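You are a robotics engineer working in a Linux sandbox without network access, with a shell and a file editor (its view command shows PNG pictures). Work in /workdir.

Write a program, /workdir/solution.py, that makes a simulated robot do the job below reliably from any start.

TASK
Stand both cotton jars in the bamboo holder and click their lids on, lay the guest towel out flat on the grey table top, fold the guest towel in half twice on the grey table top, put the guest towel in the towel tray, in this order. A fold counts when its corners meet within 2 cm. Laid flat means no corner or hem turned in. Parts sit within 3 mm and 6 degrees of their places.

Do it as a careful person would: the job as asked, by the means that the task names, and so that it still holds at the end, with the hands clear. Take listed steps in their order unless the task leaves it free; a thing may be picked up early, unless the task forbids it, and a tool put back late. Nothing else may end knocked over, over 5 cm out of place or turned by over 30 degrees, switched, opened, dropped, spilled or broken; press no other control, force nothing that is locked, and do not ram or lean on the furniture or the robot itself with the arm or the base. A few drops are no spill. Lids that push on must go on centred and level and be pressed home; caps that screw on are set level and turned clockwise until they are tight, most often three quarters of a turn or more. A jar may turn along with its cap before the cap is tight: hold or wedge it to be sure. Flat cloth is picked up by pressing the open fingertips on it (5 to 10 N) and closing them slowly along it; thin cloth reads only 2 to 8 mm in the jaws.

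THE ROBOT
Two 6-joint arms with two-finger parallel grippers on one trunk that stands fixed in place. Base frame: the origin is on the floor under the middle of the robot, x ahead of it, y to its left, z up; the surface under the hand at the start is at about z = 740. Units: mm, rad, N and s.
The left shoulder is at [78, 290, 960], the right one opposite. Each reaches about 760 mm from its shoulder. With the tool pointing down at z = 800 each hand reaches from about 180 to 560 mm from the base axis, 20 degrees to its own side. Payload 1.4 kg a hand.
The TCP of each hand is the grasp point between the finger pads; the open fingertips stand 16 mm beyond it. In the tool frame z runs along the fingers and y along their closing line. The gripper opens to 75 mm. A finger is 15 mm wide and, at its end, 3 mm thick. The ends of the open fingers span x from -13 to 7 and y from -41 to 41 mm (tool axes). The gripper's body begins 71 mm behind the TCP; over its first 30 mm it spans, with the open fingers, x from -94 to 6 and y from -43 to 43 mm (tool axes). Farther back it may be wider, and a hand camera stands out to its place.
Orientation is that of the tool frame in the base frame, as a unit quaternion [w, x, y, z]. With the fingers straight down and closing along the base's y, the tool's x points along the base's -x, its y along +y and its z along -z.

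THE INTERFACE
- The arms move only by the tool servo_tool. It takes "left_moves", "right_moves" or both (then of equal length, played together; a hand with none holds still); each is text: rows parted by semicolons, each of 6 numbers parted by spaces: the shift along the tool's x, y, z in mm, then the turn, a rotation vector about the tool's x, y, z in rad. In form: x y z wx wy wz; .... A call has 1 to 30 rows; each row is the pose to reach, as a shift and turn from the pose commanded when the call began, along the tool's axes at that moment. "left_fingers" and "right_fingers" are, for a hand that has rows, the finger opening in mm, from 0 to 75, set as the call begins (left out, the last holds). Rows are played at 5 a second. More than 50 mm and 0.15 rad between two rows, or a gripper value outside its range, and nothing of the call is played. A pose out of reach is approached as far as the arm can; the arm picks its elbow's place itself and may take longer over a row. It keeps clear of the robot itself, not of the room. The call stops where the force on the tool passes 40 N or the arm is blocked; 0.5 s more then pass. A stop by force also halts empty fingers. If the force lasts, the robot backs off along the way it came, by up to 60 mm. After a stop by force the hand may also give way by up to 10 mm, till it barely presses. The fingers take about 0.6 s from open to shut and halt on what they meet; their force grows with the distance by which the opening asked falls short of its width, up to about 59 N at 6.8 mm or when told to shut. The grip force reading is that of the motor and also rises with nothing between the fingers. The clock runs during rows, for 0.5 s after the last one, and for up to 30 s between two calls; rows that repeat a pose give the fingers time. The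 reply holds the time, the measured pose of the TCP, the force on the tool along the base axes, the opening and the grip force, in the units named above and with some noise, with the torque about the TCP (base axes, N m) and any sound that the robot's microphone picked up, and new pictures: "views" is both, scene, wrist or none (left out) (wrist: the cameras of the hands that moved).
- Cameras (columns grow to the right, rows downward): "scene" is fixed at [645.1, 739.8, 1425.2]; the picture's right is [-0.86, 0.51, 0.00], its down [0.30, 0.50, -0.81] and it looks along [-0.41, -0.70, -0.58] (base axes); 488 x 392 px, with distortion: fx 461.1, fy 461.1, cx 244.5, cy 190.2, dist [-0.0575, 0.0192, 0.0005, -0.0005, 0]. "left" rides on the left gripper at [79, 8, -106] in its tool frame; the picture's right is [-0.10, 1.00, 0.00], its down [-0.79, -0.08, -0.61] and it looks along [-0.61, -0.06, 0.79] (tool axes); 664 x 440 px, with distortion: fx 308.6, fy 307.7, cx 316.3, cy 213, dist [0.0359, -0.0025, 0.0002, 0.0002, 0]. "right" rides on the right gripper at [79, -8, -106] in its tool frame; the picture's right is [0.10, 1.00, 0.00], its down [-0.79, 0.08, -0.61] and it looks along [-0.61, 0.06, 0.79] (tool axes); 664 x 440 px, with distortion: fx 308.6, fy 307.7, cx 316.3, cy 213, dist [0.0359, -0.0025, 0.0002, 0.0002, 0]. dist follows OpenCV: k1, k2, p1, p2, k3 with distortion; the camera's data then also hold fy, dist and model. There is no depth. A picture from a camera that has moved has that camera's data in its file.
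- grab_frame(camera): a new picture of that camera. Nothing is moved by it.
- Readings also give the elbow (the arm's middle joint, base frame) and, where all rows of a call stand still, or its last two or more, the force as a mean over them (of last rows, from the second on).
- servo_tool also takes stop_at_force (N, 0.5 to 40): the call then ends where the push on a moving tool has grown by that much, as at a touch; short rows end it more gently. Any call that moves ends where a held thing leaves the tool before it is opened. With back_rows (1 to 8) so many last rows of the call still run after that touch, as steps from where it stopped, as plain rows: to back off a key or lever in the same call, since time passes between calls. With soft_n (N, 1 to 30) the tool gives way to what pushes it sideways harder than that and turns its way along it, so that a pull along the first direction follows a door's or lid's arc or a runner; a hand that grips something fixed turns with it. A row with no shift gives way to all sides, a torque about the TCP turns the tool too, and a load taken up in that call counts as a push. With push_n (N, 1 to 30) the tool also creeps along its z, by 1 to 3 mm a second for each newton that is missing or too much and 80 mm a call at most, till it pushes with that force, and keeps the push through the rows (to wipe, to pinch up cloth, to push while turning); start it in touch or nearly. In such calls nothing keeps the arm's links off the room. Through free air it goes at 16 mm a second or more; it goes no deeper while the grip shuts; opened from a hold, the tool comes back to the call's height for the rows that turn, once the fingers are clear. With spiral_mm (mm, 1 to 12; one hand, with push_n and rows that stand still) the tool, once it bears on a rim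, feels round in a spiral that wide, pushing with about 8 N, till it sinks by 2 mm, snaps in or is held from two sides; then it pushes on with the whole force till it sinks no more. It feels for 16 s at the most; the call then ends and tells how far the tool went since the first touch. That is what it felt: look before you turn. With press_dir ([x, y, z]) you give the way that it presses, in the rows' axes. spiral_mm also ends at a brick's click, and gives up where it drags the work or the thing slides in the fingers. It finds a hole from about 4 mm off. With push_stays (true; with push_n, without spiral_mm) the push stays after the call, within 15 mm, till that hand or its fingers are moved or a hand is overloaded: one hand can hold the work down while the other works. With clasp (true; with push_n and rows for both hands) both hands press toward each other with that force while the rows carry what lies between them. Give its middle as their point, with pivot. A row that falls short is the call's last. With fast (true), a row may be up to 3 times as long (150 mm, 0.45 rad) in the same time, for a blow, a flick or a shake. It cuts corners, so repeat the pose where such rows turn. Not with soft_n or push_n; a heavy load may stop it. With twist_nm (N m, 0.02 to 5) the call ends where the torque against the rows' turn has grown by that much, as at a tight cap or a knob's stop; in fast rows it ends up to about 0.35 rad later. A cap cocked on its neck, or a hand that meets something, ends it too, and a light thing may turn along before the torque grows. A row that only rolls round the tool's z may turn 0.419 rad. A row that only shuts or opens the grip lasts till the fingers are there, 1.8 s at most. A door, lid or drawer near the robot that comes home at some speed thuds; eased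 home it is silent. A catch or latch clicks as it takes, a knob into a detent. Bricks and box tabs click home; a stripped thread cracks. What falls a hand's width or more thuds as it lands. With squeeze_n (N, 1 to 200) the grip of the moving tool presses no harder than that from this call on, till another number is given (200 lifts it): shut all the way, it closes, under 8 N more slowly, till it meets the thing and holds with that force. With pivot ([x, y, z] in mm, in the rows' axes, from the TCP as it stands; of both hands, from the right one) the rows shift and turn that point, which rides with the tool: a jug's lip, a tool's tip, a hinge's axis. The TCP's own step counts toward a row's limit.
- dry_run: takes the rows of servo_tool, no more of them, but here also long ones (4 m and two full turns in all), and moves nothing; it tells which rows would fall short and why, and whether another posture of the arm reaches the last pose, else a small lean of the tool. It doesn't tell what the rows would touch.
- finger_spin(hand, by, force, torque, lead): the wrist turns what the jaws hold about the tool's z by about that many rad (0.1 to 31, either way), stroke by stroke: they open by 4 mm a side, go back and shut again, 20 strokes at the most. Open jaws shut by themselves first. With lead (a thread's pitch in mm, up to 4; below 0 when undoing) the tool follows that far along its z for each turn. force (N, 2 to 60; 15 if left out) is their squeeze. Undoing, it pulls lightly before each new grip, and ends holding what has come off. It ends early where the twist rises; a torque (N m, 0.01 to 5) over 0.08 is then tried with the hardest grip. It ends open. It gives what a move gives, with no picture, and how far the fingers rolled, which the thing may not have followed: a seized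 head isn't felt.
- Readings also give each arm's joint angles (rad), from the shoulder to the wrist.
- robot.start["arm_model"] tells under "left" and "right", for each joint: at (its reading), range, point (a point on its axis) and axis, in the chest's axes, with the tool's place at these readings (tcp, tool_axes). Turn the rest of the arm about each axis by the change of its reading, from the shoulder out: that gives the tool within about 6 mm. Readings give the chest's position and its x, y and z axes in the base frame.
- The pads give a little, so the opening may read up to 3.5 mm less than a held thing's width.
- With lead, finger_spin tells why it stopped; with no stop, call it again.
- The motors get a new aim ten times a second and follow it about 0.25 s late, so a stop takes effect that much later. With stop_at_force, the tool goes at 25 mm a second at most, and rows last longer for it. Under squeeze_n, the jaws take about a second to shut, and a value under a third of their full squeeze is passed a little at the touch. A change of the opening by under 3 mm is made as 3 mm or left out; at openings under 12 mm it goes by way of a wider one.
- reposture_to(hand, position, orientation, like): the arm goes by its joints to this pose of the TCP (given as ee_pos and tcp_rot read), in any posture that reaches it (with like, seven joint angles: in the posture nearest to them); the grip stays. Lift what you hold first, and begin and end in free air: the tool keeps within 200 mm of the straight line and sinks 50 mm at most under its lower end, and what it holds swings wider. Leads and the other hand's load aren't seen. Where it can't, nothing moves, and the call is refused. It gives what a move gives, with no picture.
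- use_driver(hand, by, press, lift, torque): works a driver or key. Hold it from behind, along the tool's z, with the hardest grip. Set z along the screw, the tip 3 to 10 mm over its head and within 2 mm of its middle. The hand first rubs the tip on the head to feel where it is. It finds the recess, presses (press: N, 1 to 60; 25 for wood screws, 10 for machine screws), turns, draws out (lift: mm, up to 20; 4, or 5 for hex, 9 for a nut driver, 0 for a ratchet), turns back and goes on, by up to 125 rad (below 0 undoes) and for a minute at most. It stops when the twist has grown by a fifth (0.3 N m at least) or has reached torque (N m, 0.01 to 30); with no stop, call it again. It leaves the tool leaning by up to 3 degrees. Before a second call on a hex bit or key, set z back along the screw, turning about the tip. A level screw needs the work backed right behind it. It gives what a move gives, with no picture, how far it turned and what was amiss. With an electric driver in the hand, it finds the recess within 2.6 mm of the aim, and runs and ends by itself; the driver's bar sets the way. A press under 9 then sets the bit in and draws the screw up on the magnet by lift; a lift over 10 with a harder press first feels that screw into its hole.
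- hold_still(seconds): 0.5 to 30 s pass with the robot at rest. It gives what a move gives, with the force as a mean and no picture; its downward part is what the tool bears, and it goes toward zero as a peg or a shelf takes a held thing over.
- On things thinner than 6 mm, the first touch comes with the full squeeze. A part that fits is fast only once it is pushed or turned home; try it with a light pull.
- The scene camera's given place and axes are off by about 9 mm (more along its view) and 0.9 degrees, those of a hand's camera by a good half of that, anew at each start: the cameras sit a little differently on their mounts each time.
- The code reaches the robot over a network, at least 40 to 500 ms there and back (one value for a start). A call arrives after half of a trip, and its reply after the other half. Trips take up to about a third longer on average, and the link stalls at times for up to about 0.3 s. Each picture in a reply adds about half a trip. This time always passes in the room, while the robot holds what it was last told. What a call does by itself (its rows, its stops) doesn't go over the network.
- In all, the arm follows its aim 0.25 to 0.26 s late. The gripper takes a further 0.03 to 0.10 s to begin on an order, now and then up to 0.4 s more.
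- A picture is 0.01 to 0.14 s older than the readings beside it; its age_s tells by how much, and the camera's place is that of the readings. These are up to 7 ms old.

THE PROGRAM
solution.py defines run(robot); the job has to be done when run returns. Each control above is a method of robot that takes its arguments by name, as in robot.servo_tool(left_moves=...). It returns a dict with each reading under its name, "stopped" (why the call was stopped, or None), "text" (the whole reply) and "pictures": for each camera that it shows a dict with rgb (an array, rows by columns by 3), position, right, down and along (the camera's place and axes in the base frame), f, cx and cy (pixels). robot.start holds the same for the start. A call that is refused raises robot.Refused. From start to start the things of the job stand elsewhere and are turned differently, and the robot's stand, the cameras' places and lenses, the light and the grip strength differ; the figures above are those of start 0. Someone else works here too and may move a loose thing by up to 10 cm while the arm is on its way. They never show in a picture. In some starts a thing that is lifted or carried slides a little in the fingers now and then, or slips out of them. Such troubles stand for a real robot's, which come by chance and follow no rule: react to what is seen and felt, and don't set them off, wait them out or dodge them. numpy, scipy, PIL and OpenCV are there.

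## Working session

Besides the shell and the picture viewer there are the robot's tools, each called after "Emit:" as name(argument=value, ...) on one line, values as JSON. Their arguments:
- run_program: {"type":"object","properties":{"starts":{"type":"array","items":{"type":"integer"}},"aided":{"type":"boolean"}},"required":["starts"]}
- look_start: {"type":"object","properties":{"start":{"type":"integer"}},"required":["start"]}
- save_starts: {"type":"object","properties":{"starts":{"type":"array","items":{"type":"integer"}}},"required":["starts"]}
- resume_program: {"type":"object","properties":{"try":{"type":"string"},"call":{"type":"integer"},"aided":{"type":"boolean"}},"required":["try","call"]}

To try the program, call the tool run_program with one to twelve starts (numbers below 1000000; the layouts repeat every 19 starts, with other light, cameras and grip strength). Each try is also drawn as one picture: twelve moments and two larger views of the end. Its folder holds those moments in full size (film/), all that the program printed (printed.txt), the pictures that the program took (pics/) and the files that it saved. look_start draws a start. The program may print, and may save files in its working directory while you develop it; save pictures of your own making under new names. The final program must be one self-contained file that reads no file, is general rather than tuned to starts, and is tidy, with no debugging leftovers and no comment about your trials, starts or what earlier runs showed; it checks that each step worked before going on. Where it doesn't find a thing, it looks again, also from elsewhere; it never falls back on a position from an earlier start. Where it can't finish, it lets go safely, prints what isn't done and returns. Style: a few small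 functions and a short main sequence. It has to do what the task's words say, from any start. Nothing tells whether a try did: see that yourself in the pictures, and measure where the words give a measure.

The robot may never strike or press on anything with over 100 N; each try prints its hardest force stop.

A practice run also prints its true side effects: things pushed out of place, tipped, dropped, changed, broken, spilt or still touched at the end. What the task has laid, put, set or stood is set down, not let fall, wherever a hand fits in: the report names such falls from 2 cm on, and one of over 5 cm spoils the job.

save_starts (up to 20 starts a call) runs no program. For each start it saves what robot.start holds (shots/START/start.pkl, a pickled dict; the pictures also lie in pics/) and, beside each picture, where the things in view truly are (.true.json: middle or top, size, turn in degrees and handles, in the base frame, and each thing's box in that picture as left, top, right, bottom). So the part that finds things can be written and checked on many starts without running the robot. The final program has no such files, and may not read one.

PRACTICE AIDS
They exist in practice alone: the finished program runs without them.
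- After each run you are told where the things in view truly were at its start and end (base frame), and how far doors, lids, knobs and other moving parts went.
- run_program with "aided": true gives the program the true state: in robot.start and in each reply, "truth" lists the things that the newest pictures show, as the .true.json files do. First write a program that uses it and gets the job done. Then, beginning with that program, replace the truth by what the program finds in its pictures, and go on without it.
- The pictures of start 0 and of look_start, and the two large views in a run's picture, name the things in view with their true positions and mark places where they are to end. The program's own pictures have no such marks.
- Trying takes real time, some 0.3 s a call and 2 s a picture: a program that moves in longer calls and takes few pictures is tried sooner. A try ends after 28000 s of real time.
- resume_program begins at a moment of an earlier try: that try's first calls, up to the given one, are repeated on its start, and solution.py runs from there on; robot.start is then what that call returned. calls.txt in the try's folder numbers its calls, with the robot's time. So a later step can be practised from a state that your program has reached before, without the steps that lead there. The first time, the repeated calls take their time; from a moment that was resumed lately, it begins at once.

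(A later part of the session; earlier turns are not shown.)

```bash
cd /workdir; sed -n 420,640p src/p6_*.py; cat dev/e21.py; cat dev/e25.py; cat dev/e16.py
```

```text
    box = cloth.box(station.away)
    along = unit(box[3] - box[2])
    course = unit(np.roll(cloth.outline, -3, 0) - np.roll(cloth.outline, 3, 0))
    side = cloth.outline[(course @ along > 0.85) & ((cloth.outline - box[2]) @ left_of(along) < 45)]
    if cloth.share < 0.55 or len(side) < 140:
        return None
    ends = side[[(side @ along).argmin(), (side @ along).argmax()]]
    corners = [cloth.corner_near(end, 15, 4) for end in ends]
    return np.array([end if corner is None else corner.place for end, corner in zip(ends, corners)])


def spread_from_hem(scene, station, ends):
    """Take the near hem by its ends, let the towel hang out and lay it down again; tell whether that was done."""
    span = length(ends[1] - ends[0]) - 2 * GRIP_INSET
    ways = {arm: laying_way(station, arm, span) for arm in scene.rig.arms}
    grips = plan_hem(scene, ends, {arm: way[[0, -1]] for arm, way in ways.items()}, station.away)
    if grips is None:
        along = unit(ends[1] - ends[0])
        places = [end + 32 * (arm.side * along + left_of(along)) for arm, end in zip(scene.rig.arms, ends)]
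        return pinch_first(scene, [dict(zip(scene.rig.arms, places))]) and spread(scene, station)
    if grasp(scene, grips):
        bring(scene, {arm: way[:1] for arm, way in ways.items()}, grips, rest=2)
        DBG("hanging", TRUE(*ways))
        bring(scene, ways, grips)
        release(scene, *ways)


def flat_corners(cloth, station):
    """The towel's four corners, if it lies flat with its long sides across."""
    corners = [cloth.corner_near(place, 30, 4) for place in cloth.box(station.away)]
    if any(corner is None for corner in corners):
        return None
    places = np.array([corner.place for corner in corners])
    sides = length(places[[0, 2, 0, 1]] - places[[1, 3, 2, 3]])
    DBG("sides", sides, "share %.2f" % cloth.share, places.round().tolist())
    return places if cloth.share > 0.94 and abs(sides - [LONG, LONG, SHORT, SHORT]).max() < 14 else None


def hands_off(scene):
    """Set down whatever cloth the hands still hold, and take them off it."""
    arms = [arm for arm in scene.rig.arms if holds(arm)]
    if arms:
        bring(scene, {arm: [at_height(fingertips(arm.pose), TABLE + 30)] for arm in arms})
    arms = [arm for arm in scene.rig.arms if arm.opening < 25]
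    if arms:
        release(scene, *arms, opening=50)


def lay_flat(scene, station, near):
    """Spread the towel till it lies flat where it can be folded, and tell its corners."""
    held, hem_tries = None, 0
    for count in range(ROUNDS):
        cloth = see_towel(scene, near)
        corners, ends = flat_corners(cloth, station), near_hem(cloth, station)
        DBG("ROUND", count, "share %.2f" % cloth.share, "hem", ends is not None and ends.round().tolist())
        if corners is not None and plan_folds(scene, corners):
            return corners
        if ends is not None and hem_tries < 4:
            spread_from_hem(scene, station, ends)
            held, hem_tries = None, hem_tries + 1
        elif held is not None and length(held[0] - held[1]) > 365:
            spread_from_peak(scene, station, cloth, held)
            held = None
        else:
            held, hem_tries = spread_from_heap(scene, station, cloth, count == 0), 0
        hands_off(scene)
        near = station.middle
    raise Failed("the towel would not lie flat")


# ---------------------------------------------------------------- folding the towel and putting it away

ROUNDS = 14
# A fold: how far from its corner the end is held, how high it is lifted, how far that draws the other end
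# nearer, and the way down to that end in two stages, each after a look: how far short of it, and how high.
Fold = namedtuple("Fold", "inset top draw stages")
FIRST = Fold(GRIP_INSET, 165, 100, [[(115, 140), (60, 95), (32, 60)], [(10, 30), (0, 14)]])
SECOND = Fold(70, 230, 92, [[(192, 190), (132, 140), (77, 85)], [(42, 50), (22, 24)]])
# The inner layer of the second fold comes out longer, so the first fold sets it back by so much.
SET_BACK = 10
# The hand's way when it lays the folded towel in the tray: how far from the tray's middle, and how high.
TRAY_WAY = np.array([(125, 250), (120, 195), (45, 140), (-30, 60), (-75, 22)])
Plan2 = namedtuple("Plan2", "cost arm grip goal")


def corner_again(view, place, height):
    """Where a corner is now, as one view shows it near where it should be; None if it isn't there."""
    corner = Cloth([view], place, height).corner_near(place, 60, 6)
    DBG("again", view.arm.name, place, corner and (corner.place - place, round(corner.flaw, 1)))
    return corner and corner.place


def plan_folds(scene, corners):
    """The grips for the first fold, and the way that the second one will go; None if either is out of reach."""
    away = left_of(unit(corners[3] - corners[2]))
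    goals = {arm: [at_height(end - arm.side * GRIP_INSET * left_of(away) + deep * away, TABLE + height)
                   for deep, height in ((0, FIRST.top), (SHORT - FIRST.draw, 14))]
             for arm, end in zip(scene.rig.arms, corners[2:])}
    first = plan_hem(scene, corners[2:], goals, away)
    second = first and plan_second_fold(scene, np.r_[corners[2:] + (SHORT - FIRST.draw) * away, corners[2:] + 40 * away])
    return second and (first, second.grip.inward)


def fold_once(scene, corners):
    """Lift the near hem, which draws the far one nearer, and lay it on that; tell whether both hands got there."""
    arms = scene.rig.arms
    grips, onward = plan_folds(scene, corners)
    if not grasp(scene, grips):
        return False
    bring(scene, {arm: [at_height(grip.edge, TABLE + FIRST.top)] for arm, grip in grips.items()}, grips, step=18)
    far = corners[:2] + FIRST.draw * unit(corners[2:] - corners[:2])
    for stage in FIRST.stages:
        DBG("stage", TRUE(*arms))
        far = [corner_again(view, place, 3) for view, place in zip(scene.rig.views(*arms), far)]
        if any(place is None for place in far):
            return False
        along = unit(far[1] - far[0])
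        goals = [end + arm.side * FIRST.inset * along + SET_BACK * onward - in_jaws(arm) * left_of(along)
                 for arm, end in zip(arms, far)]
        bring(scene, {arm: [at_height(goal - short * left_of(along), TABLE + height) for short, height in stage]
                      for arm, goal in zip(arms, goals)}, grips, step=15)
    DBG("over", TRUE(*arms))
    brought = all(holds(arm) for arm in arms)
    release(scene, *arms)
    return brought


def in_jaws(arm):
    """How much of a hem lies beyond the fingertips; it is more when they hold it doubled."""
    return 8 if arm.opening < 3 else 28


def plan_second_fold(scene, strip):
    """The easiest way to lay one end of a strip, given by its corners with the hems' first, on the other."""
    plans = []
    for start, end in (strip[:2], strip[1::-1]):
        along = unit(end - start)
        across = left_of(along) * np.sign(left_of(along) @ (strip[2] - strip[0]))
        goal = end - SECOND.draw * along
        lift = plan_lift(scene, goal - LONG / 2 * along, across, along)
        for arm in scene.rig.arms if lift else ():
            for grip in itertools.islice(plan_bite(scene, arm, start, SECOND.inset * across, along, 2), 5):
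                top, end = (carrying(scene, arm, at_height(place + grip.aside, TABLE + height), grip)
                            for place, height in ((start + 40 * along, SECOND.top), (goal - 22 * along, 24)))
                if top is None or end is None:
                    break
                plans.append(Plan2(np.arccos(-end[2, 2]) + 2 * slant(grip, end) + lift.cost, arm, grip, goal))
    return min(plans, key=by_first, default=None)


def fold_again(scene, strip):
    """Lay one end of the folded towel on the other; tell which way it went, or None if it didn't get there."""
    plan = plan_second_fold(scene, strip)
    if plan is None:
        return None
    rig, (_, arm, grip, goal) = scene.rig, plan
    scene.park(rig.other(arm))
    if not grasp(scene, {arm: grip}):
        return None
    bring(scene, {arm: [at_height(grip.edge + ahead * grip.inward, TABLE + height)
                        for ahead, height in ((25, 100), (40, SECOND.top))]}, {arm: grip}, step=18)
    for stage in SECOND.stages:
        DBG("stage", arm.opening, TRUE(arm)); snap('s', arm)
        seen = corner_again(rig.views(arm)[0], goal, 14)
        goal = goal if seen is None else seen
        bring(scene, {arm: [at_height(goal + grip.aside - short * grip.inward, TABLE + height)
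                            for short, height in stage]}, {arm: grip}, step=15)
    DBG("over", arm.opening, TRUE(arm), 'tilt %.0f' % np.degrees(np.arccos(-arm.pose[2, 2])))
    brought = holds(arm)
    release(scene, arm, opening=34)
    return grip.inward if brought else None


def into_tray(scene, arm, grip):
    """The best way to lay the folded towel in the tray: its cost, the grip as it is turned for that, and the places."""
    tray, ways = scene.one("tray"), []
    for lie in (tray.pose[:2, 1], -tray.pose[:2, 1]):
        turned = grip._replace(yaw=grip.yaw + heading(lie) - heading(grip.inward))
        places = np.c_[tray.place[:2] + TRAY_WAY[:, :1] * lie, TABLE + TRAY_WAY[:, 1]]
        poses = [carrying(scene, arm, place, turned) for place in places[::2]]
        if all(pose is not None for pose in poses):
            ways.append((np.arccos(-poses[-1][2, 2]) + 2 * slant(grip, poses[-1]), turned, places))
    return min(ways, key=by_first, default=None)


def plan_lift(scene, corner, across, inward):
    """The hand and grip that take the folded towel by its spine and can lay it in the tray."""
    arm = min(scene.rig.arms, key=lambda arm: arm.distance(scene.one("tray").place))
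    for grip in itertools.islice(plan_bite(scene, arm, corner, 72 * across, inward, 4), 4):
        way = into_tray(scene, arm, grip)
        if way and carrying(scene, arm, at_height(grip.edge + 80 * inward, TABLE + 250), grip) is not None:
            return Plan2(grip.cost + way[0], arm, grip, None)
    return None


def put_away(scene, corner, across, inward):
    """Carry the folded towel into the tray; tell whether it got there."""
    plan = plan_lift(scene, corner, across, inward)
    if plan is None:
        return False
    rig, (_, arm, grip, _) = scene.rig, plan
    scene.park(rig.other(arm))
    if not grasp(scene, {arm: grip}):
        return False
    bring(scene, {arm: [at_height(grip.edge + ahead * inward, TABLE + height)
                        for ahead, height in ((60, 100), (80, 250))]}, {arm: grip}, step=18)
    DBG("hanging", arm.opening, TRUE(arm)); snap('h', arm)
    _, grip, places = into_tray(scene, arm, grip)
    rig.move({arm: arm.swing(arm.aim, carrying(scene, arm, places[0], grip))}, step=22, rest=4)
    bring(scene, {arm: places[1:]}, {arm: grip}, step=15)
    DBG("down", arm.opening, TRUE(arm)); snap('d', arm)
    brought = holds(arm)
    release(scene, arm, opening=60)
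    return brought
def side_look(scene, arm, place, tag):
    pose = scene.viewpoint(arm, at_height(place, TABLE), 300)
    if pose is not None:
        cv2.imwrite('snap_%03d_%s.png' % (len(LOG.log), tag), scene.look({arm: pose}, room=60, fingers=75)[0].picture['rgb'][..., ::-1])
def dims(cloth, away):
    box = cloth.box(away); sides = length(box[[0, 0]] - box[[1, 2]])
    DBG('box', box.round().tolist(), sides, 'fill %.2f' % (cloth.share * LONG * SHORT / sides.prod()))
    return box
def folds(scene, station, corners):
    if not fold_once(scene, corners): return
    cloth = see_towel(scene, corners[2:].mean(0) + 115 * station.away, 8)
    DBG("FOLD1", REL())
    way = fold_again(scene, dims(cloth, station.away))
    if way is None: return
    cloth = see_towel(scene, cloth.middle + 10 * way, 12)
    DBG("FOLD2", REL())
    box = dims(cloth, station.away)
    end = int(way @ (box[1] - box[0]) < 0)
    put_away(scene, box[end], unit(box[end + 2] - box[end]), unit(box[1 - end] - box[end]))
    cloth = see_towel(scene, scene.one("tray").place[:2], 18)
    dims(cloth, scene.one("tray").pose[:2, 0])
    DBG("TRAY", REL(), 'outside %.0f' % outside("tray", carry(inverse(scene.one("tray").pose), np.insert(cloth.outline, 2, 0, -1))).max())
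    return True
def run(robot):
    rig, scene = restore('036_start14')
    station = Station(np.array([430., -70]), toward(0))
    corners = np.array([[569., 129], [571, -277], [274, 141], [275, -278]])
    folds(scene, station, corners)
def run(robot):
    global TRAY_WAY, X4
    rig, scene = restore('036_start14')
    V = variant(VARIANTS); BITES[4] = V['bite']; TRAY_WAY = np.array(V['way']); X4 = V['x']
    put_away(scene, np.array([486., 20]), np.array([-1., 0]), np.array([0., -1]))
    DBG("TRAY", REL())
    arm = rig.arms[1]
    scene.look({arm: scene.viewpoint(arm, scene.one('tray').place, 300)}, room=60, fingers=75); snap('e', arm)
BASE = dict(x=75, bite=(45, [62, 49, 36, 23, 0], 0.5), way=[(125, 250), (120, 195), (45, 140), (-30, 60), (-75, 22)])
VARIANTS = [BASE]

def run(robot):
    global SCENE
    rig = Rig(robot)
    SCENE = scene = Scene(rig)
    scene.survey()
    fill_holder(scene, JARS)
    fill_holder(scene, ("lid",))
    DBG("TOWEL")
    heap = scene.one("towel"); scene.things.remove(heap)
    station = find_station(scene)
    corners = lay_flat(scene, station, heap.place[:2])
    DBG("FLAT", TRUE())
    if not fold_once(scene, corners): return
    cloth = see_towel(scene, corners[:2].mean(0) - 70 * station.away, 8)
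    DBG("FOLD1", REL())
    way = fold_again(scene, station, cloth)
    if way is None: return
    cloth = see_towel(scene, cloth.middle + 100 * way, 12)
    DBG("FOLD2", REL())
    put_away(scene, cloth, way)
    see_towel(scene, scene.one("tray").place[:2], 18)
    DBG("TRAY", REL())
    scene.park(*rig.arms)
```

```bash
cd /workdir; cat src/p4_*.py
```

```text
# ---------------------------------------------------------------- the things on the table

class Thing:
    """A thing of some kind; its pose has the origin in the middle of its foot. Its seat is its pocket's number."""

    def __init__(self, kind, pose):
        self.kind, self.pose, self.seat = kind, pose, None

    @property
    def place(self):
        return self.pose[:3, 3]


Sighting = namedtuple("Sighting", "arm joints thing fit")
SIGHTING_NOISE = np.array([0.4, 0.4, 0.4, 0.0015, 0.0015, 0.0015])


def adjust(arms, sightings, rounds=8):
    """Fit the arms' errors and the things' places to all sightings; tell each sighting's misfit."""
    things = list(dict.fromkeys(s.thing for s in sightings))
    postures = {id(s.joints): (s.arm, s.joints, s.arm.load(s.joints)) for s in sightings}
    whiten = np.array([np.linalg.inv(np.linalg.cholesky(np.eye(6) + s.fit.gain * SIGHTING_NOISE**2 @ s.fit.gain.T))
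                       for s in sightings])
    count = len(USUAL_ERRORS)
    scale = np.r_[ERROR_SPREAD, 100, 100, 1]
    columns = np.array([np.r_[count * arms.index(s.arm) + np.arange(count),
                              2 * count + 3 * things.index(s.thing) + np.arange(3)] for s in sightings])

    def slide(step):
        return nudge([step[0], step[1], 0, 0, 0, step[2]])

    def misfits(change):
        cameras = {key: inverse(arm.truly(joints, arm.errors + change[:count], load) @ arm.mount)
                   for key, (arm, joints, load) in postures.items()}
        moved = slide(change[count:])
        twists = [twist_of(inverse(s.fit.seen) @ cameras[id(s.joints)] @ s.thing.pose @ moved) for s in sightings]
        raw = [s.fit.gain @ twist - s.fit.offset for s, twist in zip(sightings, twists)]
        return np.einsum("nij,nj->ni", whiten, raw)

    for _ in range(rounds):
        misfit = misfits(0 * scale)
        slopes = np.stack([(misfits(1e-4 * change) - misfit) / 1e-4 for change in np.diag(scale)], -1)
        weight = 1 / np.hypot(1, length(misfit) / max(4, 2 * np.median(length(misfit))))
        design = np.zeros((len(sightings), 6, 2 * count + 3 * len(things)))
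        np.put_along_axis(design, columns[:, None].repeat(6, 1), slopes * weight[:, None, None], 2)
        design = design.reshape(-1, design.shape[2])
        drift = np.r_[np.ravel([(arm.errors - USUAL_ERRORS) / ERROR_SPREAD for arm in arms]), [0] * 3 * len(things)]
        step = -np.linalg.solve(design.T @ design + np.eye(len(drift)),
                                design.T @ (misfit * weight[:, None]).ravel() + drift)
        for arm, change in zip(arms, step[:2 * count].reshape(2, -1)):
            arm.errors = arm.errors + change * ERROR_SPREAD
        for thing, change in zip(things, step[2 * count:].reshape(-1, 3)):
            thing.pose = thing.pose @ slide(change * scale[count:] * [1, 1, len(KINDS[thing.kind].size) - 1])
    return length(misfits(0 * scale))


def convincing(found, shown=0.6, matched=0.6):
    return found is not None and found.shown >= shown and found.matched >= matched


def first_sightings(views, kind):
    """Sightings of a thing that there is one of, each view on its own, before the arms are fitted."""
    finds = []
    for view in views:
        score, pose = spot([view], kind, view.arm.foot, 800)[0]
        found = fit(view, kind, pose, 10, ROUGHLY) if score > 0.45 else None
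        if convincing(found):
            finds.append((view, pose, found))
    if not finds:
        return []
    middle = min((pose for _, pose, _ in finds), key=lambda p: sum(length(p - q)[:2].sum() for _, q, _ in finds))
    thing, sightings = Thing(kind, middle), []
    for view, pose, found in finds:
        if pose[:3, 0] @ middle[:3, 0] < 0:
            found = fit(view, kind, pose @ frame(rotation=about_z(np.pi)), 10, ROUGHLY)
        if found and length(pose[:2, 3] - middle[:2, 3]) < 130 and abs(pose[:3, 0] @ middle[:3, 0]) > 0.9:
            sightings.append(Sighting(view.arm, view.joints, thing, found))
    return sightings


# Where the hands look from at first: degrees inward, distance, height, degrees of tilt and of spin.
SURVEY = [(-70, 200, 985, -5, 0), (-30, 190, 975, -10, 0), (-15, 330, 1120, 35, 100), (0, 190, 975, -10, 0),
          (10, 330, 990, 5, 0), (15, 300, 920, 10, 35), (25, 330, 1120, 35, -100), (38, 330, 1000, 5, 0),
          (48, 210, 975, -10, 0)]
NEEDED = {"table": 1, "holder": 1, "tray": 1, "lid": 2, "green jar": 1, "white jar": 1}


def hand_points(opening):
    """Points on the fingers, the gripper's body and the camera, in the tool's frame."""
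    finger = np.vstack([FINGER, [[-20, 45, -12], [6, 62, -72], [-45, 55, -72]]]) - [0, (75 - opening) / 2, 0]
    finger = np.vstack([finger, (finger + np.roll(finger, 1, 0)) / 2])
    body = np.array(list(itertools.product((-94, -60, -27, 6), (-43, 0, 43), (-71, -105, -150))))
    camera = np.array(list(itertools.product((40, 65, 93), (-22, 22), (-96, -125))))
    return np.vstack([finger, finger * [1, -1, 1], body, camera])


class Scene:
    """What is known of the things on the table, and moves that keep clear of them."""

    def __init__(self, rig):
        self.rig, self.things, self.sightings, self.barred = rig, [], [], []

    def all(self, *kinds):
        return [thing for thing in self.things if thing.kind in kinds]

    def one(self, kind):
        return self.all(kind)[0]

    def inside_table(self, places):
        return -outside("table", carry(inverse(self.one("table").pose), np.insert(places[..., :2], 2, 0, -1)))

    def stand_gap(self, points):
        """The least distance of some points from the robot's platform and from the feet of its arms."""
        gaps = [(abs(points - [50, 0, 828]) - [118, 437, 33]).max(1)]
        gaps += [np.maximum(length((points - arm.foot)[:, :2]) - 66, abs(points[:, 2] - 930) - 80) for arm in self.rig.arms]
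        return np.min(gaps)

    def gap(self, points, ignore=()):
        """The least distance of some points from the things and from the robot's stand."""
        gaps = [self.stand_gap(points)]
        for thing in self.things:
            if thing.kind != "table" and thing not in ignore:
                local = carry(inverse(thing.pose), points)
                gaps.append(np.maximum(outside(thing.kind, local), local[:, 2] - KINDS[thing.kind].height).min())
        return min(gaps)

    def room(self, arm, pose, opening=None, ignore=()):
        """The least distance of a hand, and of what it holds, from anything.

        The robot keeps its own distance from its stand, and goes by its readings for that.
        """
        points = hand_points(arm.opening if opening is None else opening)
        as_read = self.stand_gap(carry(arm.built(pose), points)) - 2
        if arm.held:
            points = np.vstack([points, carry(arm.held.pose, drum(JAR_RADIUS, (0, 20))[::4])])
        points = carry(pose, points)
        return min(as_read, self.gap(points, ignore), points[:, 2].min() - TABLE)

    def way(self, arm, goal, room=12):
        """The lowest way to a pose that has room, or else the one with most room: up, across and down."""
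        start, best = arm.aim, (-np.inf, None)
        room = min(room, max(12, min(self.room(arm, start), self.room(arm, goal)) - 5))
        for level in np.arange(min(start[2, 3], goal[2, 3]), max(start[2, 3], goal[2, 3], 980) + 12, 12):
            across = [raised(start, level)] + arm.swing(raised(start, level), raised(goal, level))
            halves = [between(a, b, 0.5) for a, b in zip(across, across[1:])]
            least = min(min(self.room(arm, pose), 1000 * arm.slack(pose)) for pose in across[1:-1] + halves)
            if least >= room:
                return across + [goal]
            best = max(best, (least, across), key=by_first)
        return best[1] + [goal]

    def go(self, goals, room=12, **options):
        return self.rig.move({arm: self.way(arm, goal, room) for arm, goal in goals.items()}, **options)

    def look(self, goals, room=40, **options):
        self.go(goals, room, rest=1, **options)
        return self.rig.views(*goals)

    def park(self, *arms):
        goals = {arm: arm.polar(-0.3, 240, 980) for arm in arms}
        goals = {arm: goal for arm, goal in goals.items() if length(arm.place - goal[:3, 3]) > 30}
        if goals:
            self.go(goals, room=40)

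    def viewpoint(self, arm, place, distance, swerve=0.0):
        """The steepest pose from which a hand's camera sees a place well clear of the fingers."""
        ahead = arm.mount[:3, 3] + distance * np.array([-0.29, 0, 0.957])
        for tilt, closer in itertools.product(np.radians(np.arange(-15, 55, 5)), (1, 0.87)):
            rotation = aimed(arm.bearing(place) + swerve, tilt)
            pose = frame(place - rotation @ (ahead * [1, 1, closer]), rotation)
            if arm.slack(pose) > 0.06 and self.room(arm, pose, 75) > 25 and pose[2, 3] > TABLE + 125:
                return pose
        return None

    def sight(self, views, reach):
        """Fit each thing in each view, from where it is thought to be."""
        sightings = []
        for view, thing in itertools.product(views, [thing for thing in self.all(*NEEDED) if thing.seat is None]):
            bare = view.without(self.all(*JARS)) if thing.kind == "holder" else view
            found = fit(bare, thing.kind, thing.pose, reach, ROUGHLY)
            if convincing(found, 0.45 if len(KINDS[thing.kind].size) == 1 else 0.05, 0.5):
                sightings.append(Sighting(view.arm, view.joints, thing, found))
        return sightings

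    def discover(self, views, kind):
        """Add the things of a kind that are still missing and that the views bear out."""
        for score, pose in spot(views, kind, (350, 0), 720, count=5):
            thing = Thing(kind, pose)
            if len(self.all(kind)) == NEEDED[kind] or score < (0.2 if kind == "table" else 0.4):
                break
            if kind == "table" or (self.inside_table(thing.place) > 0 and self.gap(thing.place[None], self.all("towel")) > 10
                                   and any(convincing(fit(v, kind, pose, 6, ROUGHLY), 0.35) for v in views)):
                self.things.append(thing)

    def missing(self):
        return [kind for kind, count in NEEDED.items() if len(self.all(kind)) < count]

    def learn(self, views, reach):
        """Look for what is missing, and fit arms and things to the views anew."""
        for kind in self.missing():
            self.discover(views, kind)
        self.sightings = self.sight(views, reach)
        adjust(self.rig.arms, self.sightings, 5)

    def least_seen(self, views):
        """The place on the table, within an arm's reach, of which the views show least."""
        grid = Grid((350, 0), 720, 20)
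        seen = np.max([view.from_above(view.clear, grid, TABLE + 50)[1] for view in views], 0)
        near = np.min([length(grid.places - arm.foot[:2]) for arm in self.rig.arms], 0) < 700
        lack = cv2.blur(near * (self.inside_table(grid.places) > 20) * np.maximum(0, 0.6 - seen), (7, 7))
        return at_height(grid.places[np.unravel_index(lack.argmax(), lack.shape)], TABLE + 30)

    def survey(self):
        """Look round, find the things and fit the arms' errors to them, from coarse to fine."""
        arms, views = self.rig.arms, []
        for posts in zip(SURVEY[::-1], SURVEY):
            views += self.look({arm: arm.polar(np.radians(p[0]), p[1], p[2], *np.radians(p[3:]))
                                for arm, p in zip(arms, posts)})
        self.calibrate(views)
        grid = Grid((350, 0), 500, 10)
        heap = cv2.blur(evidence(views, "teal", grid, TABLE + 15), (17, 17)) - length(grid.places) / 2000
        self.things.append(Thing("towel", frame(at_height(grid.places.reshape(-1, 2)[heap.argmax()], TABLE))))
        for _ in range(6):
            if not self.missing():
                return
            place = self.least_seen(views)
            arm = min(arms, key=lambda arm: arm.distance(place))
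            pose = self.viewpoint(arm, place, 380)
            if pose is not None:
                self.park(self.rig.other(arm))
                views += self.look({arm: pose})
                self.learn(views, 5)
        if self.missing():
            raise Failed("found no " + " and no ".join(self.missing()))

    def calibrate(self, views):
        arms = self.rig.arms
        for arm in arms:
            pictures = [view.picture for view in views if view.arm is arm]
            arm.white = table_white(pictures)
            fit_mount(arm, pictures)
        rough = first_sightings(views, "holder") + first_sightings(views, "tray")
        if rough:
            adjust(arms, rough)
        self.discover(views, "table")
        if not self.things:
            raise Failed("found no table")
        for reach in (35, 15):
            adjust(arms, rough + self.sight(views, reach), 5)
        for reach in (8, 4):
            self.learn(views, reach)

    def moved(self, thing, pose):
        """Note a thing's new pose, with what stands on it; the sightings made so far keep the old ones."""
        change = pose @ inverse(thing.pose)
        riders = [other for other in self.things if other.place[2] > thing.place[2] + 1
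                  and outside(thing.kind, carry(inverse(thing.pose), other.place)) < 0]
        for one in [thing] + riders:
            before = copy.copy(one)
            self.sightings = [s._replace(thing=before) if s.thing is one else s for s in self.sightings]
            one.pose = change @ one.pose

    def measure(self, view, thing, shown=0.2):
        """A thing's pose as one view shows it, if it is about where it was."""
        bare = view.without(self.all(*JARS)) if thing.kind == "holder" else view
        found = fit(bare, thing.kind, thing.pose, 8)
        if not convincing(found, shown, {"white jar": 0.38, "green jar": 0.45}.get(thing.kind, 0.6)):
            return None
        pose = view.camera @ found.seen
        yaw = heading(pose[:, 0]) * (len(KINDS[thing.kind].size) - 1)
        return frame(at_height(pose[:2, 3], thing.place[2]), about_z(yaw))

    def refind(self, view, thing, near=None):
        """Measure a thing anew, also if someone has moved it; tell how far off it was (None: not found)."""
        before = thing.place
        pose = self.measure(view, thing)
        if pose is None:
            others = [other.place for other in self.all(thing.kind) if other is not thing]
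            for score, guess in spot([view], thing.kind, before if near is None else near, 150, before[2], count=2):
                if pose is None and score > 0.3 and all(length(guess[:2, 3] - p[:2]) > 25 for p in others):
                    if guess[:3, 0] @ thing.pose[:3, 0] < 0:
                        guess = guess @ frame(rotation=about_z(np.pi))
                    pose = self.measure(view, Thing(thing.kind, guess), 0.4)
        if pose is None:
            return None
        if length(twist_of(inverse(thing.pose) @ pose) * [1, 1, 1, 0, 0, 80 * (thing.kind == "holder")]) > 4:
            self.moved(thing, pose)
        self.sightings += self.sight([view], 5)
        adjust(self.rig.arms, self.sightings, 2)
        pose = self.measure(view, thing)
        thing.pose = thing.pose if pose is None else pose
        return length(thing.place - before)

    def search(self, thing, also=()):
        """Look for a thing from above, where it was and at other places, from one side after the other."""
        for swerve, place in itertools.product((0, 0.7, -0.7), [thing.place, *also]):
            place = at_height(place, thing.place[2] + KINDS[thing.kind].height / 2)
            for arm in sorted(self.rig.arms, key=lambda arm: (arm.held is not None, arm.distance(place))):
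                pose = self.viewpoint(arm, place, 360, swerve)
                if pose is not None:
                    self.park(self.rig.other(arm))
                    view = self.look({arm: pose})[0]
                    if self.refind(view, thing, place) is not None:
                        return view
                    break
        raise Failed("the %s is not to be found" % thing.kind)
```

```bash
cd /workdir; cat src/p5_*.py; cat dev/logwrap.py dev/build.sh
```

```text
# ---------------------------------------------------------------- jars and lids

SQUEEZE = 40
EASY_REACH = 655
LONG_SLIDE = 12
TILTS = np.radians([0, 10, -10, 20, -20, 30, -30, 38, -40, 45, 50, 55, 60])
# For picking up and for letting go: the jaws' opening; and the width that they then hold.
Jaws = namedtuple("Jaws", "taking leaving width")
JAWS = {"lid": Jaws(46, 34, 16), "green jar": Jaws(75, 66, 49), "white jar": Jaws(75, 66, 49)}
Plan = namedtuple("Plan", "cost thing arm tilt take_yaw put_yaw", defaults=[None] * 5)
IN_HAND = np.array([2.0, 2.0, 3.0, 0.015, 0.015, 0.3])


class Lost(Failed):
    """A thing is not where it was thought to be; the arguments are the thing and other places to try."""


def hand_on(kind, place, yaw, tilt):
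    """The tool's pose when it holds a jar by its wall, or a lid by its knob, that stands at a place."""
    rotation = aimed(yaw, tilt)
    if kind == "lid":
        height, pad = LID_TOP + 1.5 + 7 * np.cos(tilt) + 6 * abs(np.sin(tilt)), [0, 0, 9]
    else:
        height, pad = 40 + 8 * abs(np.sin(tilt)), [-3, 0, 3]
    return frame(place + UP * height - rotation @ pad, rotation)


def backed(pose, distance):
    return pose @ frame([0, 0, -distance])


def best_yaw(scene, arm, thing, place, tilt, opening):
    """The cost and heading of the best way to hold a thing at a place with some tilt."""
    best = (np.inf, 0.0)
    touching = [t for t in scene.things if t is thing or t.kind == "towel" or length(t.place[:2] - place[:2]) < 10]
    free = copy.copy(arm)
    free.held = None
    for swerve in sorted(np.radians(np.arange(-90, 91, 15)), key=abs):
        yaw = arm.bearing(place) + swerve
        pose = hand_on(thing.kind, place, yaw, tilt)
        slack = min(arm.slack(p) for p in (pose, backed(pose, 85), shifted(pose, 40 * UP)))
        barred = any(length(twist_of(inverse(pose) @ other) * np.repeat([1, 100], 3)) < 30 for other in scene.barred)
        if slack < 0.03 or abs(swerve) > best[0] or barred:
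            continue
        room = min(scene.room(free, backed(pose, back), opening, touching) for back in (0, 45, 95))
        if room > 3:
            best = min(best, (abs(swerve) + 0.15 * max(0, 14 - room) + 6 * max(0, 0.25 - slack), yaw))
    return best


def plan_carry(scene, thing, source, target):
    """The easiest way to carry a thing from one place to another in one grip; endless cost if none."""
    jaws, best = JAWS[thing.kind], Plan(np.inf)
    for arm, tilt in itertools.product(scene.rig.arms, TILTS):
        lean = 2 * abs(tilt) + 10 * max(0, tilt - 0.8) * (thing.kind == "lid")
        if lean < best.cost and max(arm.distance(source), arm.distance(target)) < 740:
            put_cost, put_yaw = best_yaw(scene, arm, thing, target, tilt, jaws.leaving)
            if put_cost < best.cost:
                take_cost, take_yaw = best_yaw(scene, arm, thing, source, tilt, jaws.taking)
                best = min(best, Plan(lean + take_cost + put_cost, thing, arm, tilt, take_yaw, put_yaw), key=by_first)
    return best


def free_places(scene, near, count):
    """Places on the table, within easy reach and with room round them, the nearest first."""
    places = [at_height(p, TABLE) for p in Grid(near, 420, 60).places.reshape(-1, 2)]
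    places = [p for p in places if 260 < min(arm.distance(p) for arm in scene.rig.arms) < 560
              and scene.inside_table(p) > 60 and min(scene.gap(p[None]), p[0] - 190) > 65]
    return sorted(places, key=lambda p: length(p[:2] - near[:2]))[:count]


def plan_relay(scene, thing, target):
    """A free place from which a thing is easily brought to its target: the cost in all, and the plan to get there."""
    best = (np.inf, None, None)
    for place in free_places(scene, (thing.place + target) / 2, 20):
        onward = plan_carry(scene, thing, place, target).cost
        if onward < best[0]:
            plan = plan_carry(scene, thing, thing.place, place)
            best = min(best, (onward + plan.cost, place, plan), key=by_first)
    return best


def holding(arm):
    return -5 < arm.opening - JAWS[arm.held.kind].width < 3


def take(scene, plan):
    """Close in on a thing, looking at it twice on the way, and grip it."""
    rig, arm, thing, jaws = scene.rig, plan.arm, plan.thing, JAWS[plan.thing.kind]
    scene.park(rig.other(arm))

    def grip(back):
        return backed(hand_on(thing.kind, thing.place, plan.take_yaw, plan.tilt), back)

    view = scene.look({arm: grip(95)}, fingers=75)[0]
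    off = scene.refind(view, thing)
    DBG("take", thing.kind, off, thing.place)
    if off is None or off > 15:
        raise Lost(thing)
    rig.move({arm: [grip(50)]}, step=20, fingers=max(60, jaws.taking))
    off = scene.refind(rig.views(arm)[0], thing)
    DBG("take", thing.kind, off, thing.place)
    if off is not None and off <= 10:
        rig.move({arm: [grip(back) for back in (30, 20, 12, 8, 4, 2, 0)]}, 10, fingers=jaws.taking)
    if length(arm.place - grip(0)[:3, 3]) > 8:
        scene.barred += [grip(0)] * rig.stopped
        rig.move({arm: [backed(arm.pose, 45)]})
        raise Lost(thing)
    DBG("at grip", twist_of(inverse(grip(0)) @ arm.pose)[:3])
    arm.held = Thing(thing.kind, inverse(arm.pose) @ thing.pose)
    arm.held.pose[1, 3] = 0
    rig.stay([arm], 6, fingers=0, squeeze_n=SQUEEZE)
    scene.moved(thing, thing.pose)
    scene.things.remove(thing)


def let_go(scene, arm, thing, place):
    """Open the fingers and draw back; the thing is thought to stand at a place then."""
    scene.rig.stay([arm], 4, fingers=JAWS[thing.kind].leaving)
    arm.held, thing.pose = None, frame(place)
    scene.things.append(thing)
    scene.rig.move({arm: [backed(arm.pose, 45), shifted(backed(arm.pose, 80), 10 * UP)]}, 20)


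def check_grip(scene, plan):
    """If the thing has left the fingers, it is somewhere on the way here."""
    if not holding(plan.arm):
        DBG("DROPPED", plan.arm.opening, NEWS())
        here, source = plan.arm.place, plan.thing.place
        let_go(scene, plan.arm, plan.thing, at_height(here, TABLE))
        raise Lost(plan.thing, source, (here + source) / 2)


def see_held(view):
    """Measure how far the held thing has slid in the fingers; a jar's outline tells only of a long slide."""
    arm, held = view.arm, view.arm.held
    slides = [(0, 0, 0), (5, 0, 0), (10, 0, 0)]
    if held.kind != "lid":
        slides = itertools.product(range(0, 45, 7), (0, 10), (0, 0.2, -0.2))
    best = (0.4, held.pose)
    for down, aside, swing in slides:
        guess = nudge([aside, 0, 0, 0, swing, 0]) @ held.pose @ frame(-down * UP)
        found = fit(view, held.kind, arm.pose @ guess, 8, IN_HAND)
        if convincing(found, 0.25, 0):
            pose = arm.mount @ found.seen
            best = max(best, (found.matched + 0.1 * (length(pose[:3, 3] - held.place) < 10), pose), key=by_first)
    slid = length(best[1][:3, 3] - held.place)
    DBG("held", held.kind, (best[1] - held.pose)[:3, 3], 57 * twist_of(inverse(held.pose) @ best[1])[3:], "%.2f" % best[0])
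    if held.kind == "lid" or slid > LONG_SLIDE:
        held.pose = best[1]
    return slid


def upright_at(arm, place, yaw):
    """The tool's pose that stands what it holds upright at a place."""
    tool = inverse(arm.held.pose)
    return frame(place, about_z(yaw - heading(tool[:, 1]) + np.pi / 2)) @ tool


def foot(arm):
    return (arm.pose @ arm.held.pose)[:3, 3]


def hover(scene, plan, place):
    """Carry the held thing close to a place; give the view from there, less that thing, and how far it has slid."""
    arm = plan.arm
    goal = upright_at(arm, place, plan.put_yaw)
    poses = [shifted(backed(goal, back), up * UP) for back, up in ((65, 0), (50, 22), (30, 40), (0, 50))]
    check_grip(scene, plan)
    scene.park(scene.rig.other(arm))
    for _ in range(2):
        stopped = scene.go({arm: next((p for p in poses if scene.room(arm, p) > 10), poses[-1])}, rest=1)
        check_grip(scene, plan)
        if not stopped:
            break
    view = scene.rig.views(arm)[0]
    slid = see_held(view)
    return view.without([Thing(arm.held.kind, arm.pose @ arm.held.pose)]), slid


def lower(scene, plan, place, depth):
    """Lower the held thing into a hole of some depth, feeling round if it meets the rim; tell whether it is in."""
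    rig, arm = scene.rig, plan.arm
    over = upright_at(arm, place + (depth + 7) * UP, plan.put_yaw)
    rig.move({arm: [raised(over, (arm.place[2] + over[2, 3]) / 2), over]}, step=5, stop_at_force=18)
    for force in (14, 22):
        check_grip(scene, plan)
        rig.move({arm: [upright_at(arm, place - (2 if depth else 12) * UP, plan.put_yaw)]}, step=3, stop_at_force=force)
        DBG("down", rig.stopped, foot(arm) - place, arm.force)
        if foot(arm)[2] - place[2] < (4 if depth else 8):
            return True
        if see_held(rig.views(arm)[0]) > LONG_SLIDE:
            return False
        if depth:
            rig.stay([arm], 4, push_n=10, spiral_mm=5, press_dir=(-UP @ arm.pose[:3, :3]).round(4).tolist())
            DBG("spiral", foot(arm) - place, arm.force, NEWS())
    return foot(arm)[2] - place[2] < 4


def click(rig, arm):
    """Press the held lid down, harder the second time, till it is heard to snap home."""
    for force in (25, 32):
        if "snap" not in rig.heard:
            rig.press(arm, force)
            DBG("click", force, foot(arm), arm.force, NEWS())
    return "snap" in rig.heard


def pockets(scene):
    return carry(scene.one("holder").pose, [[x, 0, POCKET_FLOOR] for x in (-POCKET_SPACING, POCKET_SPACING)])


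def reach_to(scene, place):
    return min(arm.distance(place) for arm in scene.rig.arms)


def seated(scene, kinds, index):
    return [thing for thing in scene.all(*kinds) if thing.seat == index]


def seat(scene, kind, index):
    """What a jar or lid is to stand on at one of the pockets, where exactly, and how deep it sinks in."""
    if kind != "lid":
        return scene.one("holder"), pockets(scene)[index], HOLDER_TOP - POCKET_FLOOR
    jar = seated(scene, JARS, index)[0]
    return jar, jar.place + UP * (JAR_HEIGHT - LID_PLUG), LID_PLUG


def bring_home(scene, plan, index):
    """Bring the held thing into its seat, measuring that on the way; tell whether it got there."""
    rig, arm, thing, holder, searched = scene.rig, plan.arm, plan.thing, scene.one("holder"), False
    for _ in range(5):
        support, place, _ = seat(scene, thing.kind, index)
        cost, yaw = best_yaw(scene, arm, thing, place, plan.tilt, JAWS[thing.kind].leaving)
        if cost == np.inf:
            break
        plan, before = plan._replace(put_yaw=yaw), support.pose
        view, slid = hover(scene, plan, place)
        if slid > LONG_SLIDE:
            break
        off = scene.refind(view, support)
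        DBG("support", support.kind, off, support.place)
        if not searched and (off is None or off > 10 and support is not holder):
            support.pose, searched = before, True
            scene.search(holder)
        elif off is None or off <= 10:
            rig.heard, searched = "", False
            done = lower(scene, plan, *seat(scene, thing.kind, index)[1:]) and (thing.kind != "lid" or click(rig, arm))
            scene.moved(holder, holder.pose)
            if done:
                return True
            rig.move({arm: [shifted(arm.pose, 25 * UP)]}, step=10)
    return False


def put_aside(scene, plan, places):
    """Set the held thing down on the table, at the first of some places that the hand gets to."""
    for place in places:
        cost, yaw = best_yaw(scene, plan.arm, plan.thing, place, plan.tilt, JAWS[plan.thing.kind].leaving)
        if cost < np.inf:
            plan = plan._replace(put_yaw=yaw)
            hover(scene, plan, place)
            if not lower(scene, plan, place, 0):
                lower(scene, plan, place, 0)
            return let_go(scene, plan.arm, plan.thing, place)
    raise Failed("there is no place to put the %s down" % plan.thing.kind)


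def draw_holder(scene, arm):
    """If a pocket is beyond easy reach, draw the holder nearer by the jar that a hand holds in it."""
    holder, far = scene.one("holder"), max(pockets(scene), key=lambda p: reach_to(scene, p))
    if reach_to(scene, far) <= EASY_REACH + 10:
        return
    outline = carry(holder.pose, np.vstack([ring(36, 0, x) for x in (-50, 0, 50)]))
    pulls = [at_height(-toward(one.bearing(far) + aside) * (one.distance(far) - EASY_REACH) / np.cos(aside), 0)
             for one in scene.rig.arms for aside in (0, 0.35, -0.35, 0.7, -0.7)]
    pulls = [pull for pull in pulls if arm.slack(shifted(arm.pose, pull)) > 0] or [np.zeros(3)]
    others = scene.all("towel", "holder") + [jar for jar in scene.all(*JARS) if jar.seat is not None]
    pull = max(pulls, key=lambda pull: min(25, scene.gap(outline + pull, others)) - 0.1 * length(pull))
    DBG("pull", pull)
    scene.rig.move({arm: [shifted(arm.pose, pull + 2 * UP)]}, step=6)
    scene.moved(holder, shifted(holder.pose, pull))


def fill_pocket(scene, kinds, empty):
    """Carry the handiest loose jar or lid to an empty seat, or else to a place from which that is easier."""
    index = next((k for k in empty if reach_to(scene, pockets(scene)[k]) < EASY_REACH + 40), empty[-1])
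    place = seat(scene, kinds[0], index)[1]
    loose = seated(scene, kinds, None)
    plan = min((plan_carry(scene, thing, thing.place, place) for thing in loose), key=by_first)
    if plan.cost > 3:
        cost, aside, relay = min((plan_relay(scene, thing, place) for thing in loose), key=by_first)
        if cost < plan.cost:
            DBG("RELAY", relay.thing.kind, relay.arm.name, np.degrees(relay[3:]), aside)
            take(scene, relay)
            return put_aside(scene, relay, [aside] + free_places(scene, aside, 20))
    if plan.cost == np.inf:
        raise Failed("no hand can bring a %s to the holder" % loose[0].kind)
    DBG("PLAN", plan.thing.kind, plan.arm.name, np.degrees(plan[3:]), plan.cost)
    take(scene, plan)
    home = bring_home(scene, plan, index)
    if home and kinds == JARS:
        draw_holder(scene, plan.arm)
        if index != empty[0]:
            scene.rig.move({plan.arm: [shifted(plan.arm.pose, 30 * UP)]}, step=8)
            index = next((k for k in empty if bring_home(scene, plan, k)), None)
    if not home or index is None:
        return put_aside(scene, plan, free_places(scene, plan.thing.place, 40))
    let_go(scene, plan.arm, plan.thing, seat(scene, plan.thing.kind, index)[1])
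    plan.thing.seat = index
    confirm(scene, plan.arm, plan.thing)


def confirm(scene, arm, thing):
    """See that a jar or lid sits in its seat; if not, it counts as loose again."""
    view, holder = scene.rig.views(arm)[0], scene.one("holder")
    DBG("holder", scene.refind(view, holder))
    for again in (False, True):
        if again:
            view = scene.search(holder)
        pose = scene.measure(view, thing)
        DBG("confirm", pose is not None and pose[:3, 3] - thing.place)
        if pose is not None and length(pose[:3, 3] - thing.place) < 6:
            return
    thing.pose, thing.seat = frame(at_height(thing.place, TABLE)), None
    raise Lost(thing)


def fill_holder(scene, kinds):
    """Give each pocket its jar, or each jar its lid, the farther one first."""
    for _ in range(12):
        empty = [k for k in (0, 1) if not seated(scene, kinds, k)]
        if not empty:
            return
        try:
            fill_pocket(scene, kinds, sorted(empty, key=lambda k: -reach_to(scene, pockets(scene)[k])))
        except Lost as lost:
            DBG("lost")
            scene.search(lost.args[0], lost.args[1:])
    raise Failed("a %s would not go into its place" % kinds[0])


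# ---------------------------------------------------------------- DEV ONLY
import pickle, time, traceback, os, glob
np.set_printoptions(precision=1, suppress=True, linewidth=200)
def _load(folder):
    L = pickle.load(open(folder + '/log.pkl', 'rb'))
    return L
def _pics(folder, r):
    r = dict(r)
    if r.get('pictures'):
        r['pictures'] = {k: dict(v, rgb=cv2.imread('%s/pics/%s' % (folder, v['file']))[..., ::-1].copy()) for k, v in r['pictures'].items()}
    return r
class Logged:
    def __init__(s, robot, folder=None, upto=0):
        s.robot = robot; s.log = []; s.n = 0; s.folder = folder; s.old = _load(folder)[:upto + 1] if folder else []
        s.Refused = robot.Refused if robot else ValueError; s.t0 = time.time()
        s.start = _pics(folder, s.old[0][2]) if folder else robot.start
        s.keep('start', {}, s.start)
    def keep(s, name, k, r):
        r = dict(r); s.last = r
        if r.get('pictures'):
            if len(s.log) < len(s.old): r['pictures'] = s.old[len(s.log)][2]['pictures']
            else:
                r['pictures'] = {c: dict({a: b for a, b in p.items() if a != 'rgb'}, sum=int(p['rgb'][::7, ::7].sum())) for c, p in r['pictures'].items()}
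        s.log.append((name, k, r))
    def __getattr__(s, name):
        def call(**k):
            if len(s.log) < len(s.old): r = _pics(s.folder, s.old[len(s.log)][2])
            elif s.robot is None: raise KeyboardInterrupt
            else: r = getattr(s.robot, name)(**k)
            s.keep(name, k, r); return r
        return call
    def save(s): pickle.dump(s.log, open('log.pkl', 'wb'))
_run = run
def run(robot):
    global LOG
    LOG = Logged(robot, *RESUME)
    try: _run(LOG)
    except Exception as e: open('err.txt', 'w').write(traceback.format_exc()); print(repr(e)[:100], [f.name for f in traceback.extract_tb(e.__traceback__)][2:8])
    finally: LOG.save(); 'SCENE' in globals() and save_state(); print('calls', len(LOG.log), 'clock', LOG.last.get('clock'), 'real %.0f' % (time.time() - LOG.t0))
RESUME = ()
def DBG(*a):
    with open('dbg.txt', 'a') as f: print('[%d]' % (len(LOG.log) - 1), *['%.1f' % x if isinstance(x, float) else x for x in a], file=f)
def NEWS():
    r = LOG.last
    return {k: r[k] for k in r if k not in LOG.start and k not in ('truth',) and 'mean force' not in k and 'joints allow' not in k and 'so far' not in k} or ''
def true_towel():
    """the towel's own corners, in the program's frame"""
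    seen = dict(SEEN)
    for _, _, r in LOG.log:
        for t in r.get('truth') or []: seen[t['name']] = t
    if 'guest towel' not in seen or 'towel tray' not in seen or 'bamboo holder' not in seen: return None
    A = np.array([seen[n]['centre'][:2] for n in ('bamboo holder', 'towel tray')]); B = np.array([SCENE.one(k).place[:2] for k in ('holder', 'tray')])
    R = about_z(heading(B[1] - B[0]) - heading(A[1] - A[0]))
    return (np.array(seen['guest towel']['own_corners']) - np.r_[A.mean(0), 0]) @ R.T + np.r_[B.mean(0), 0], seen['guest towel']['lies_open']
def TRUE(*arms):
    t = true_towel()
    if t is None: return ''
    return ' '.join([str(t[0].round().astype(int).tolist()).replace(' ', ''), str(t[1])] + ['%s%s' % (a.name[0], str(fingertips(a.pose).round().astype(int).tolist()).replace(' ', '')) for a in arms])
def SHOW(views, cloth):
    g = cloth.grid; tot = 0; w = 1e-6
    for v in views:
        im = []
        for c in range(3):
            x, s = v.from_above(v.picture['rgb'][..., c] / v.arm.white[c], g, TABLE + 2); im.append(x)
        tot = tot + np.dstack(im) * s[..., None] ** 8; w = w + s[..., None] ** 8
    im = np.ascontiguousarray(np.clip(tot / w * 210, 0, 255).astype(np.uint8)[..., ::-1])
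    for p, h in zip(cloth.outline, cloth.hidden): im[tuple(g.index(p).round().astype(int).clip(0, len(im) - 1)[::-1])] = (255, 0, 255) if h else (0, 0, 0)
    im = np.ascontiguousarray(im.swapaxes(0, 1)[::-1, ::-1])
    px = lambda p: (len(im) - 1 - g.index(p)[::-1]).round().astype(int).tolist()
    for c in cloth.corners:
        cv2.line(im, px(c.place), px(c.place + 45 * c.inward), (0, 255, 255), 1); cv2.putText(im, '%.1f' % c.flaw, px(c.place - 25 * c.inward), 0, 0.4, (0, 0, 0))
    t = true_towel()
    if t:
        for k, p in enumerate(t[0]): cv2.circle(im, px(p), 2, (0, 0, 255), -1); cv2.putText(im, str(k), px(p + 6), 0, 0.4, (0, 0, 255))
    cv2.imwrite('top_%03d.png' % (len(LOG.log) - 1), im)
    DBG('seen', len(views), 'views', TRUE())
def variant(table):
    for k in range(1000):
        try: os.mkdir('/workdir/tmp/queue/%d' % k)
        except FileExistsError: continue
        print('variant', k, table[k % len(table)]); DBG('variant', table[k % len(table)]); return table[k % len(table)]
def restore(run):
    """scene as at the end of a logged run, from its saved state"""
    global SCENE
    st = pickle.load(open('/workdir/runs/%s/state.pkl' % run, 'rb'))
    rig = Rig(LOG); SCENE = Scene(rig)
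    for a, d in zip(rig.arms, st['arms']): a.errors, a.mount, a.white = d
    for k, p, s in st['things']: t = Thing(k, p); t.seat = s; SCENE.things.append(t)
    global SEEN; SEEN = st['truth']
    return rig, SCENE
SEEN = {}
def save_state(path='state.pkl'):
    seen = dict(SEEN)
    for _, _, r in LOG.log:
        for t in r.get('truth') or []: seen[t['name']] = t
    pickle.dump(dict(arms=[(a.errors, a.mount, a.white) for a in SCENE.rig.arms], things=[(t.kind, t.pose, t.seat) for t in SCENE.things], truth=seen), open(path, 'wb'))
def SNAP(tag, *arms):
    r = LOG.grab_frame(camera='scene')
    p = r['pictures']['scene']
    cv2.imwrite('snap_%03d_%s.png' % (len(LOG.log) - 1, tag), p['rgb'][..., ::-1])
    DBG(tag, TRUE(*arms))
def REL():
    t = true_towel()
    if t is None: return ''
    T = t[0]; o = T[np.argmin(T[:, 2])]
    d = lambda a, b: int(round(length((T[a] - T[b])[:2])))
    return 'REL %s short pairs %d %d long pairs %d %d diag %d %d open %.2f' % (str([[int(round(v)) for v in (p - [o[0], o[1], 740])] for p in T]).replace(' ', ''), d(0, 1), d(2, 3), d(1, 2), d(0, 3), d(0, 2), d(1, 3), t[1])
def snap(tag, arm):
    if not SNAPS: return
    r = LOG.grab_frame(camera=arm.name)
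    cv2.imwrite('snap_%03d_%s.png' % (len(LOG.log), tag), r['pictures'][arm.name]['rgb'][..., ::-1])
SNAPS = True
#!/bin/bash
# usage: build.sh main.py [resume folder] [calls]
cd /workdir; cat src/p[1-6]_*.py $1 dev/logwrap.py > solution.py
if [ -n "$2" ]; then python3 -c "import sys;sys.path.insert(0,'dev');import lg;lg.link('/workdir/runs/$2')"; echo "RESUME = ('/workdir/runs/$2', $3)" >> solution.py; fi
python3 -c "import solution"
```

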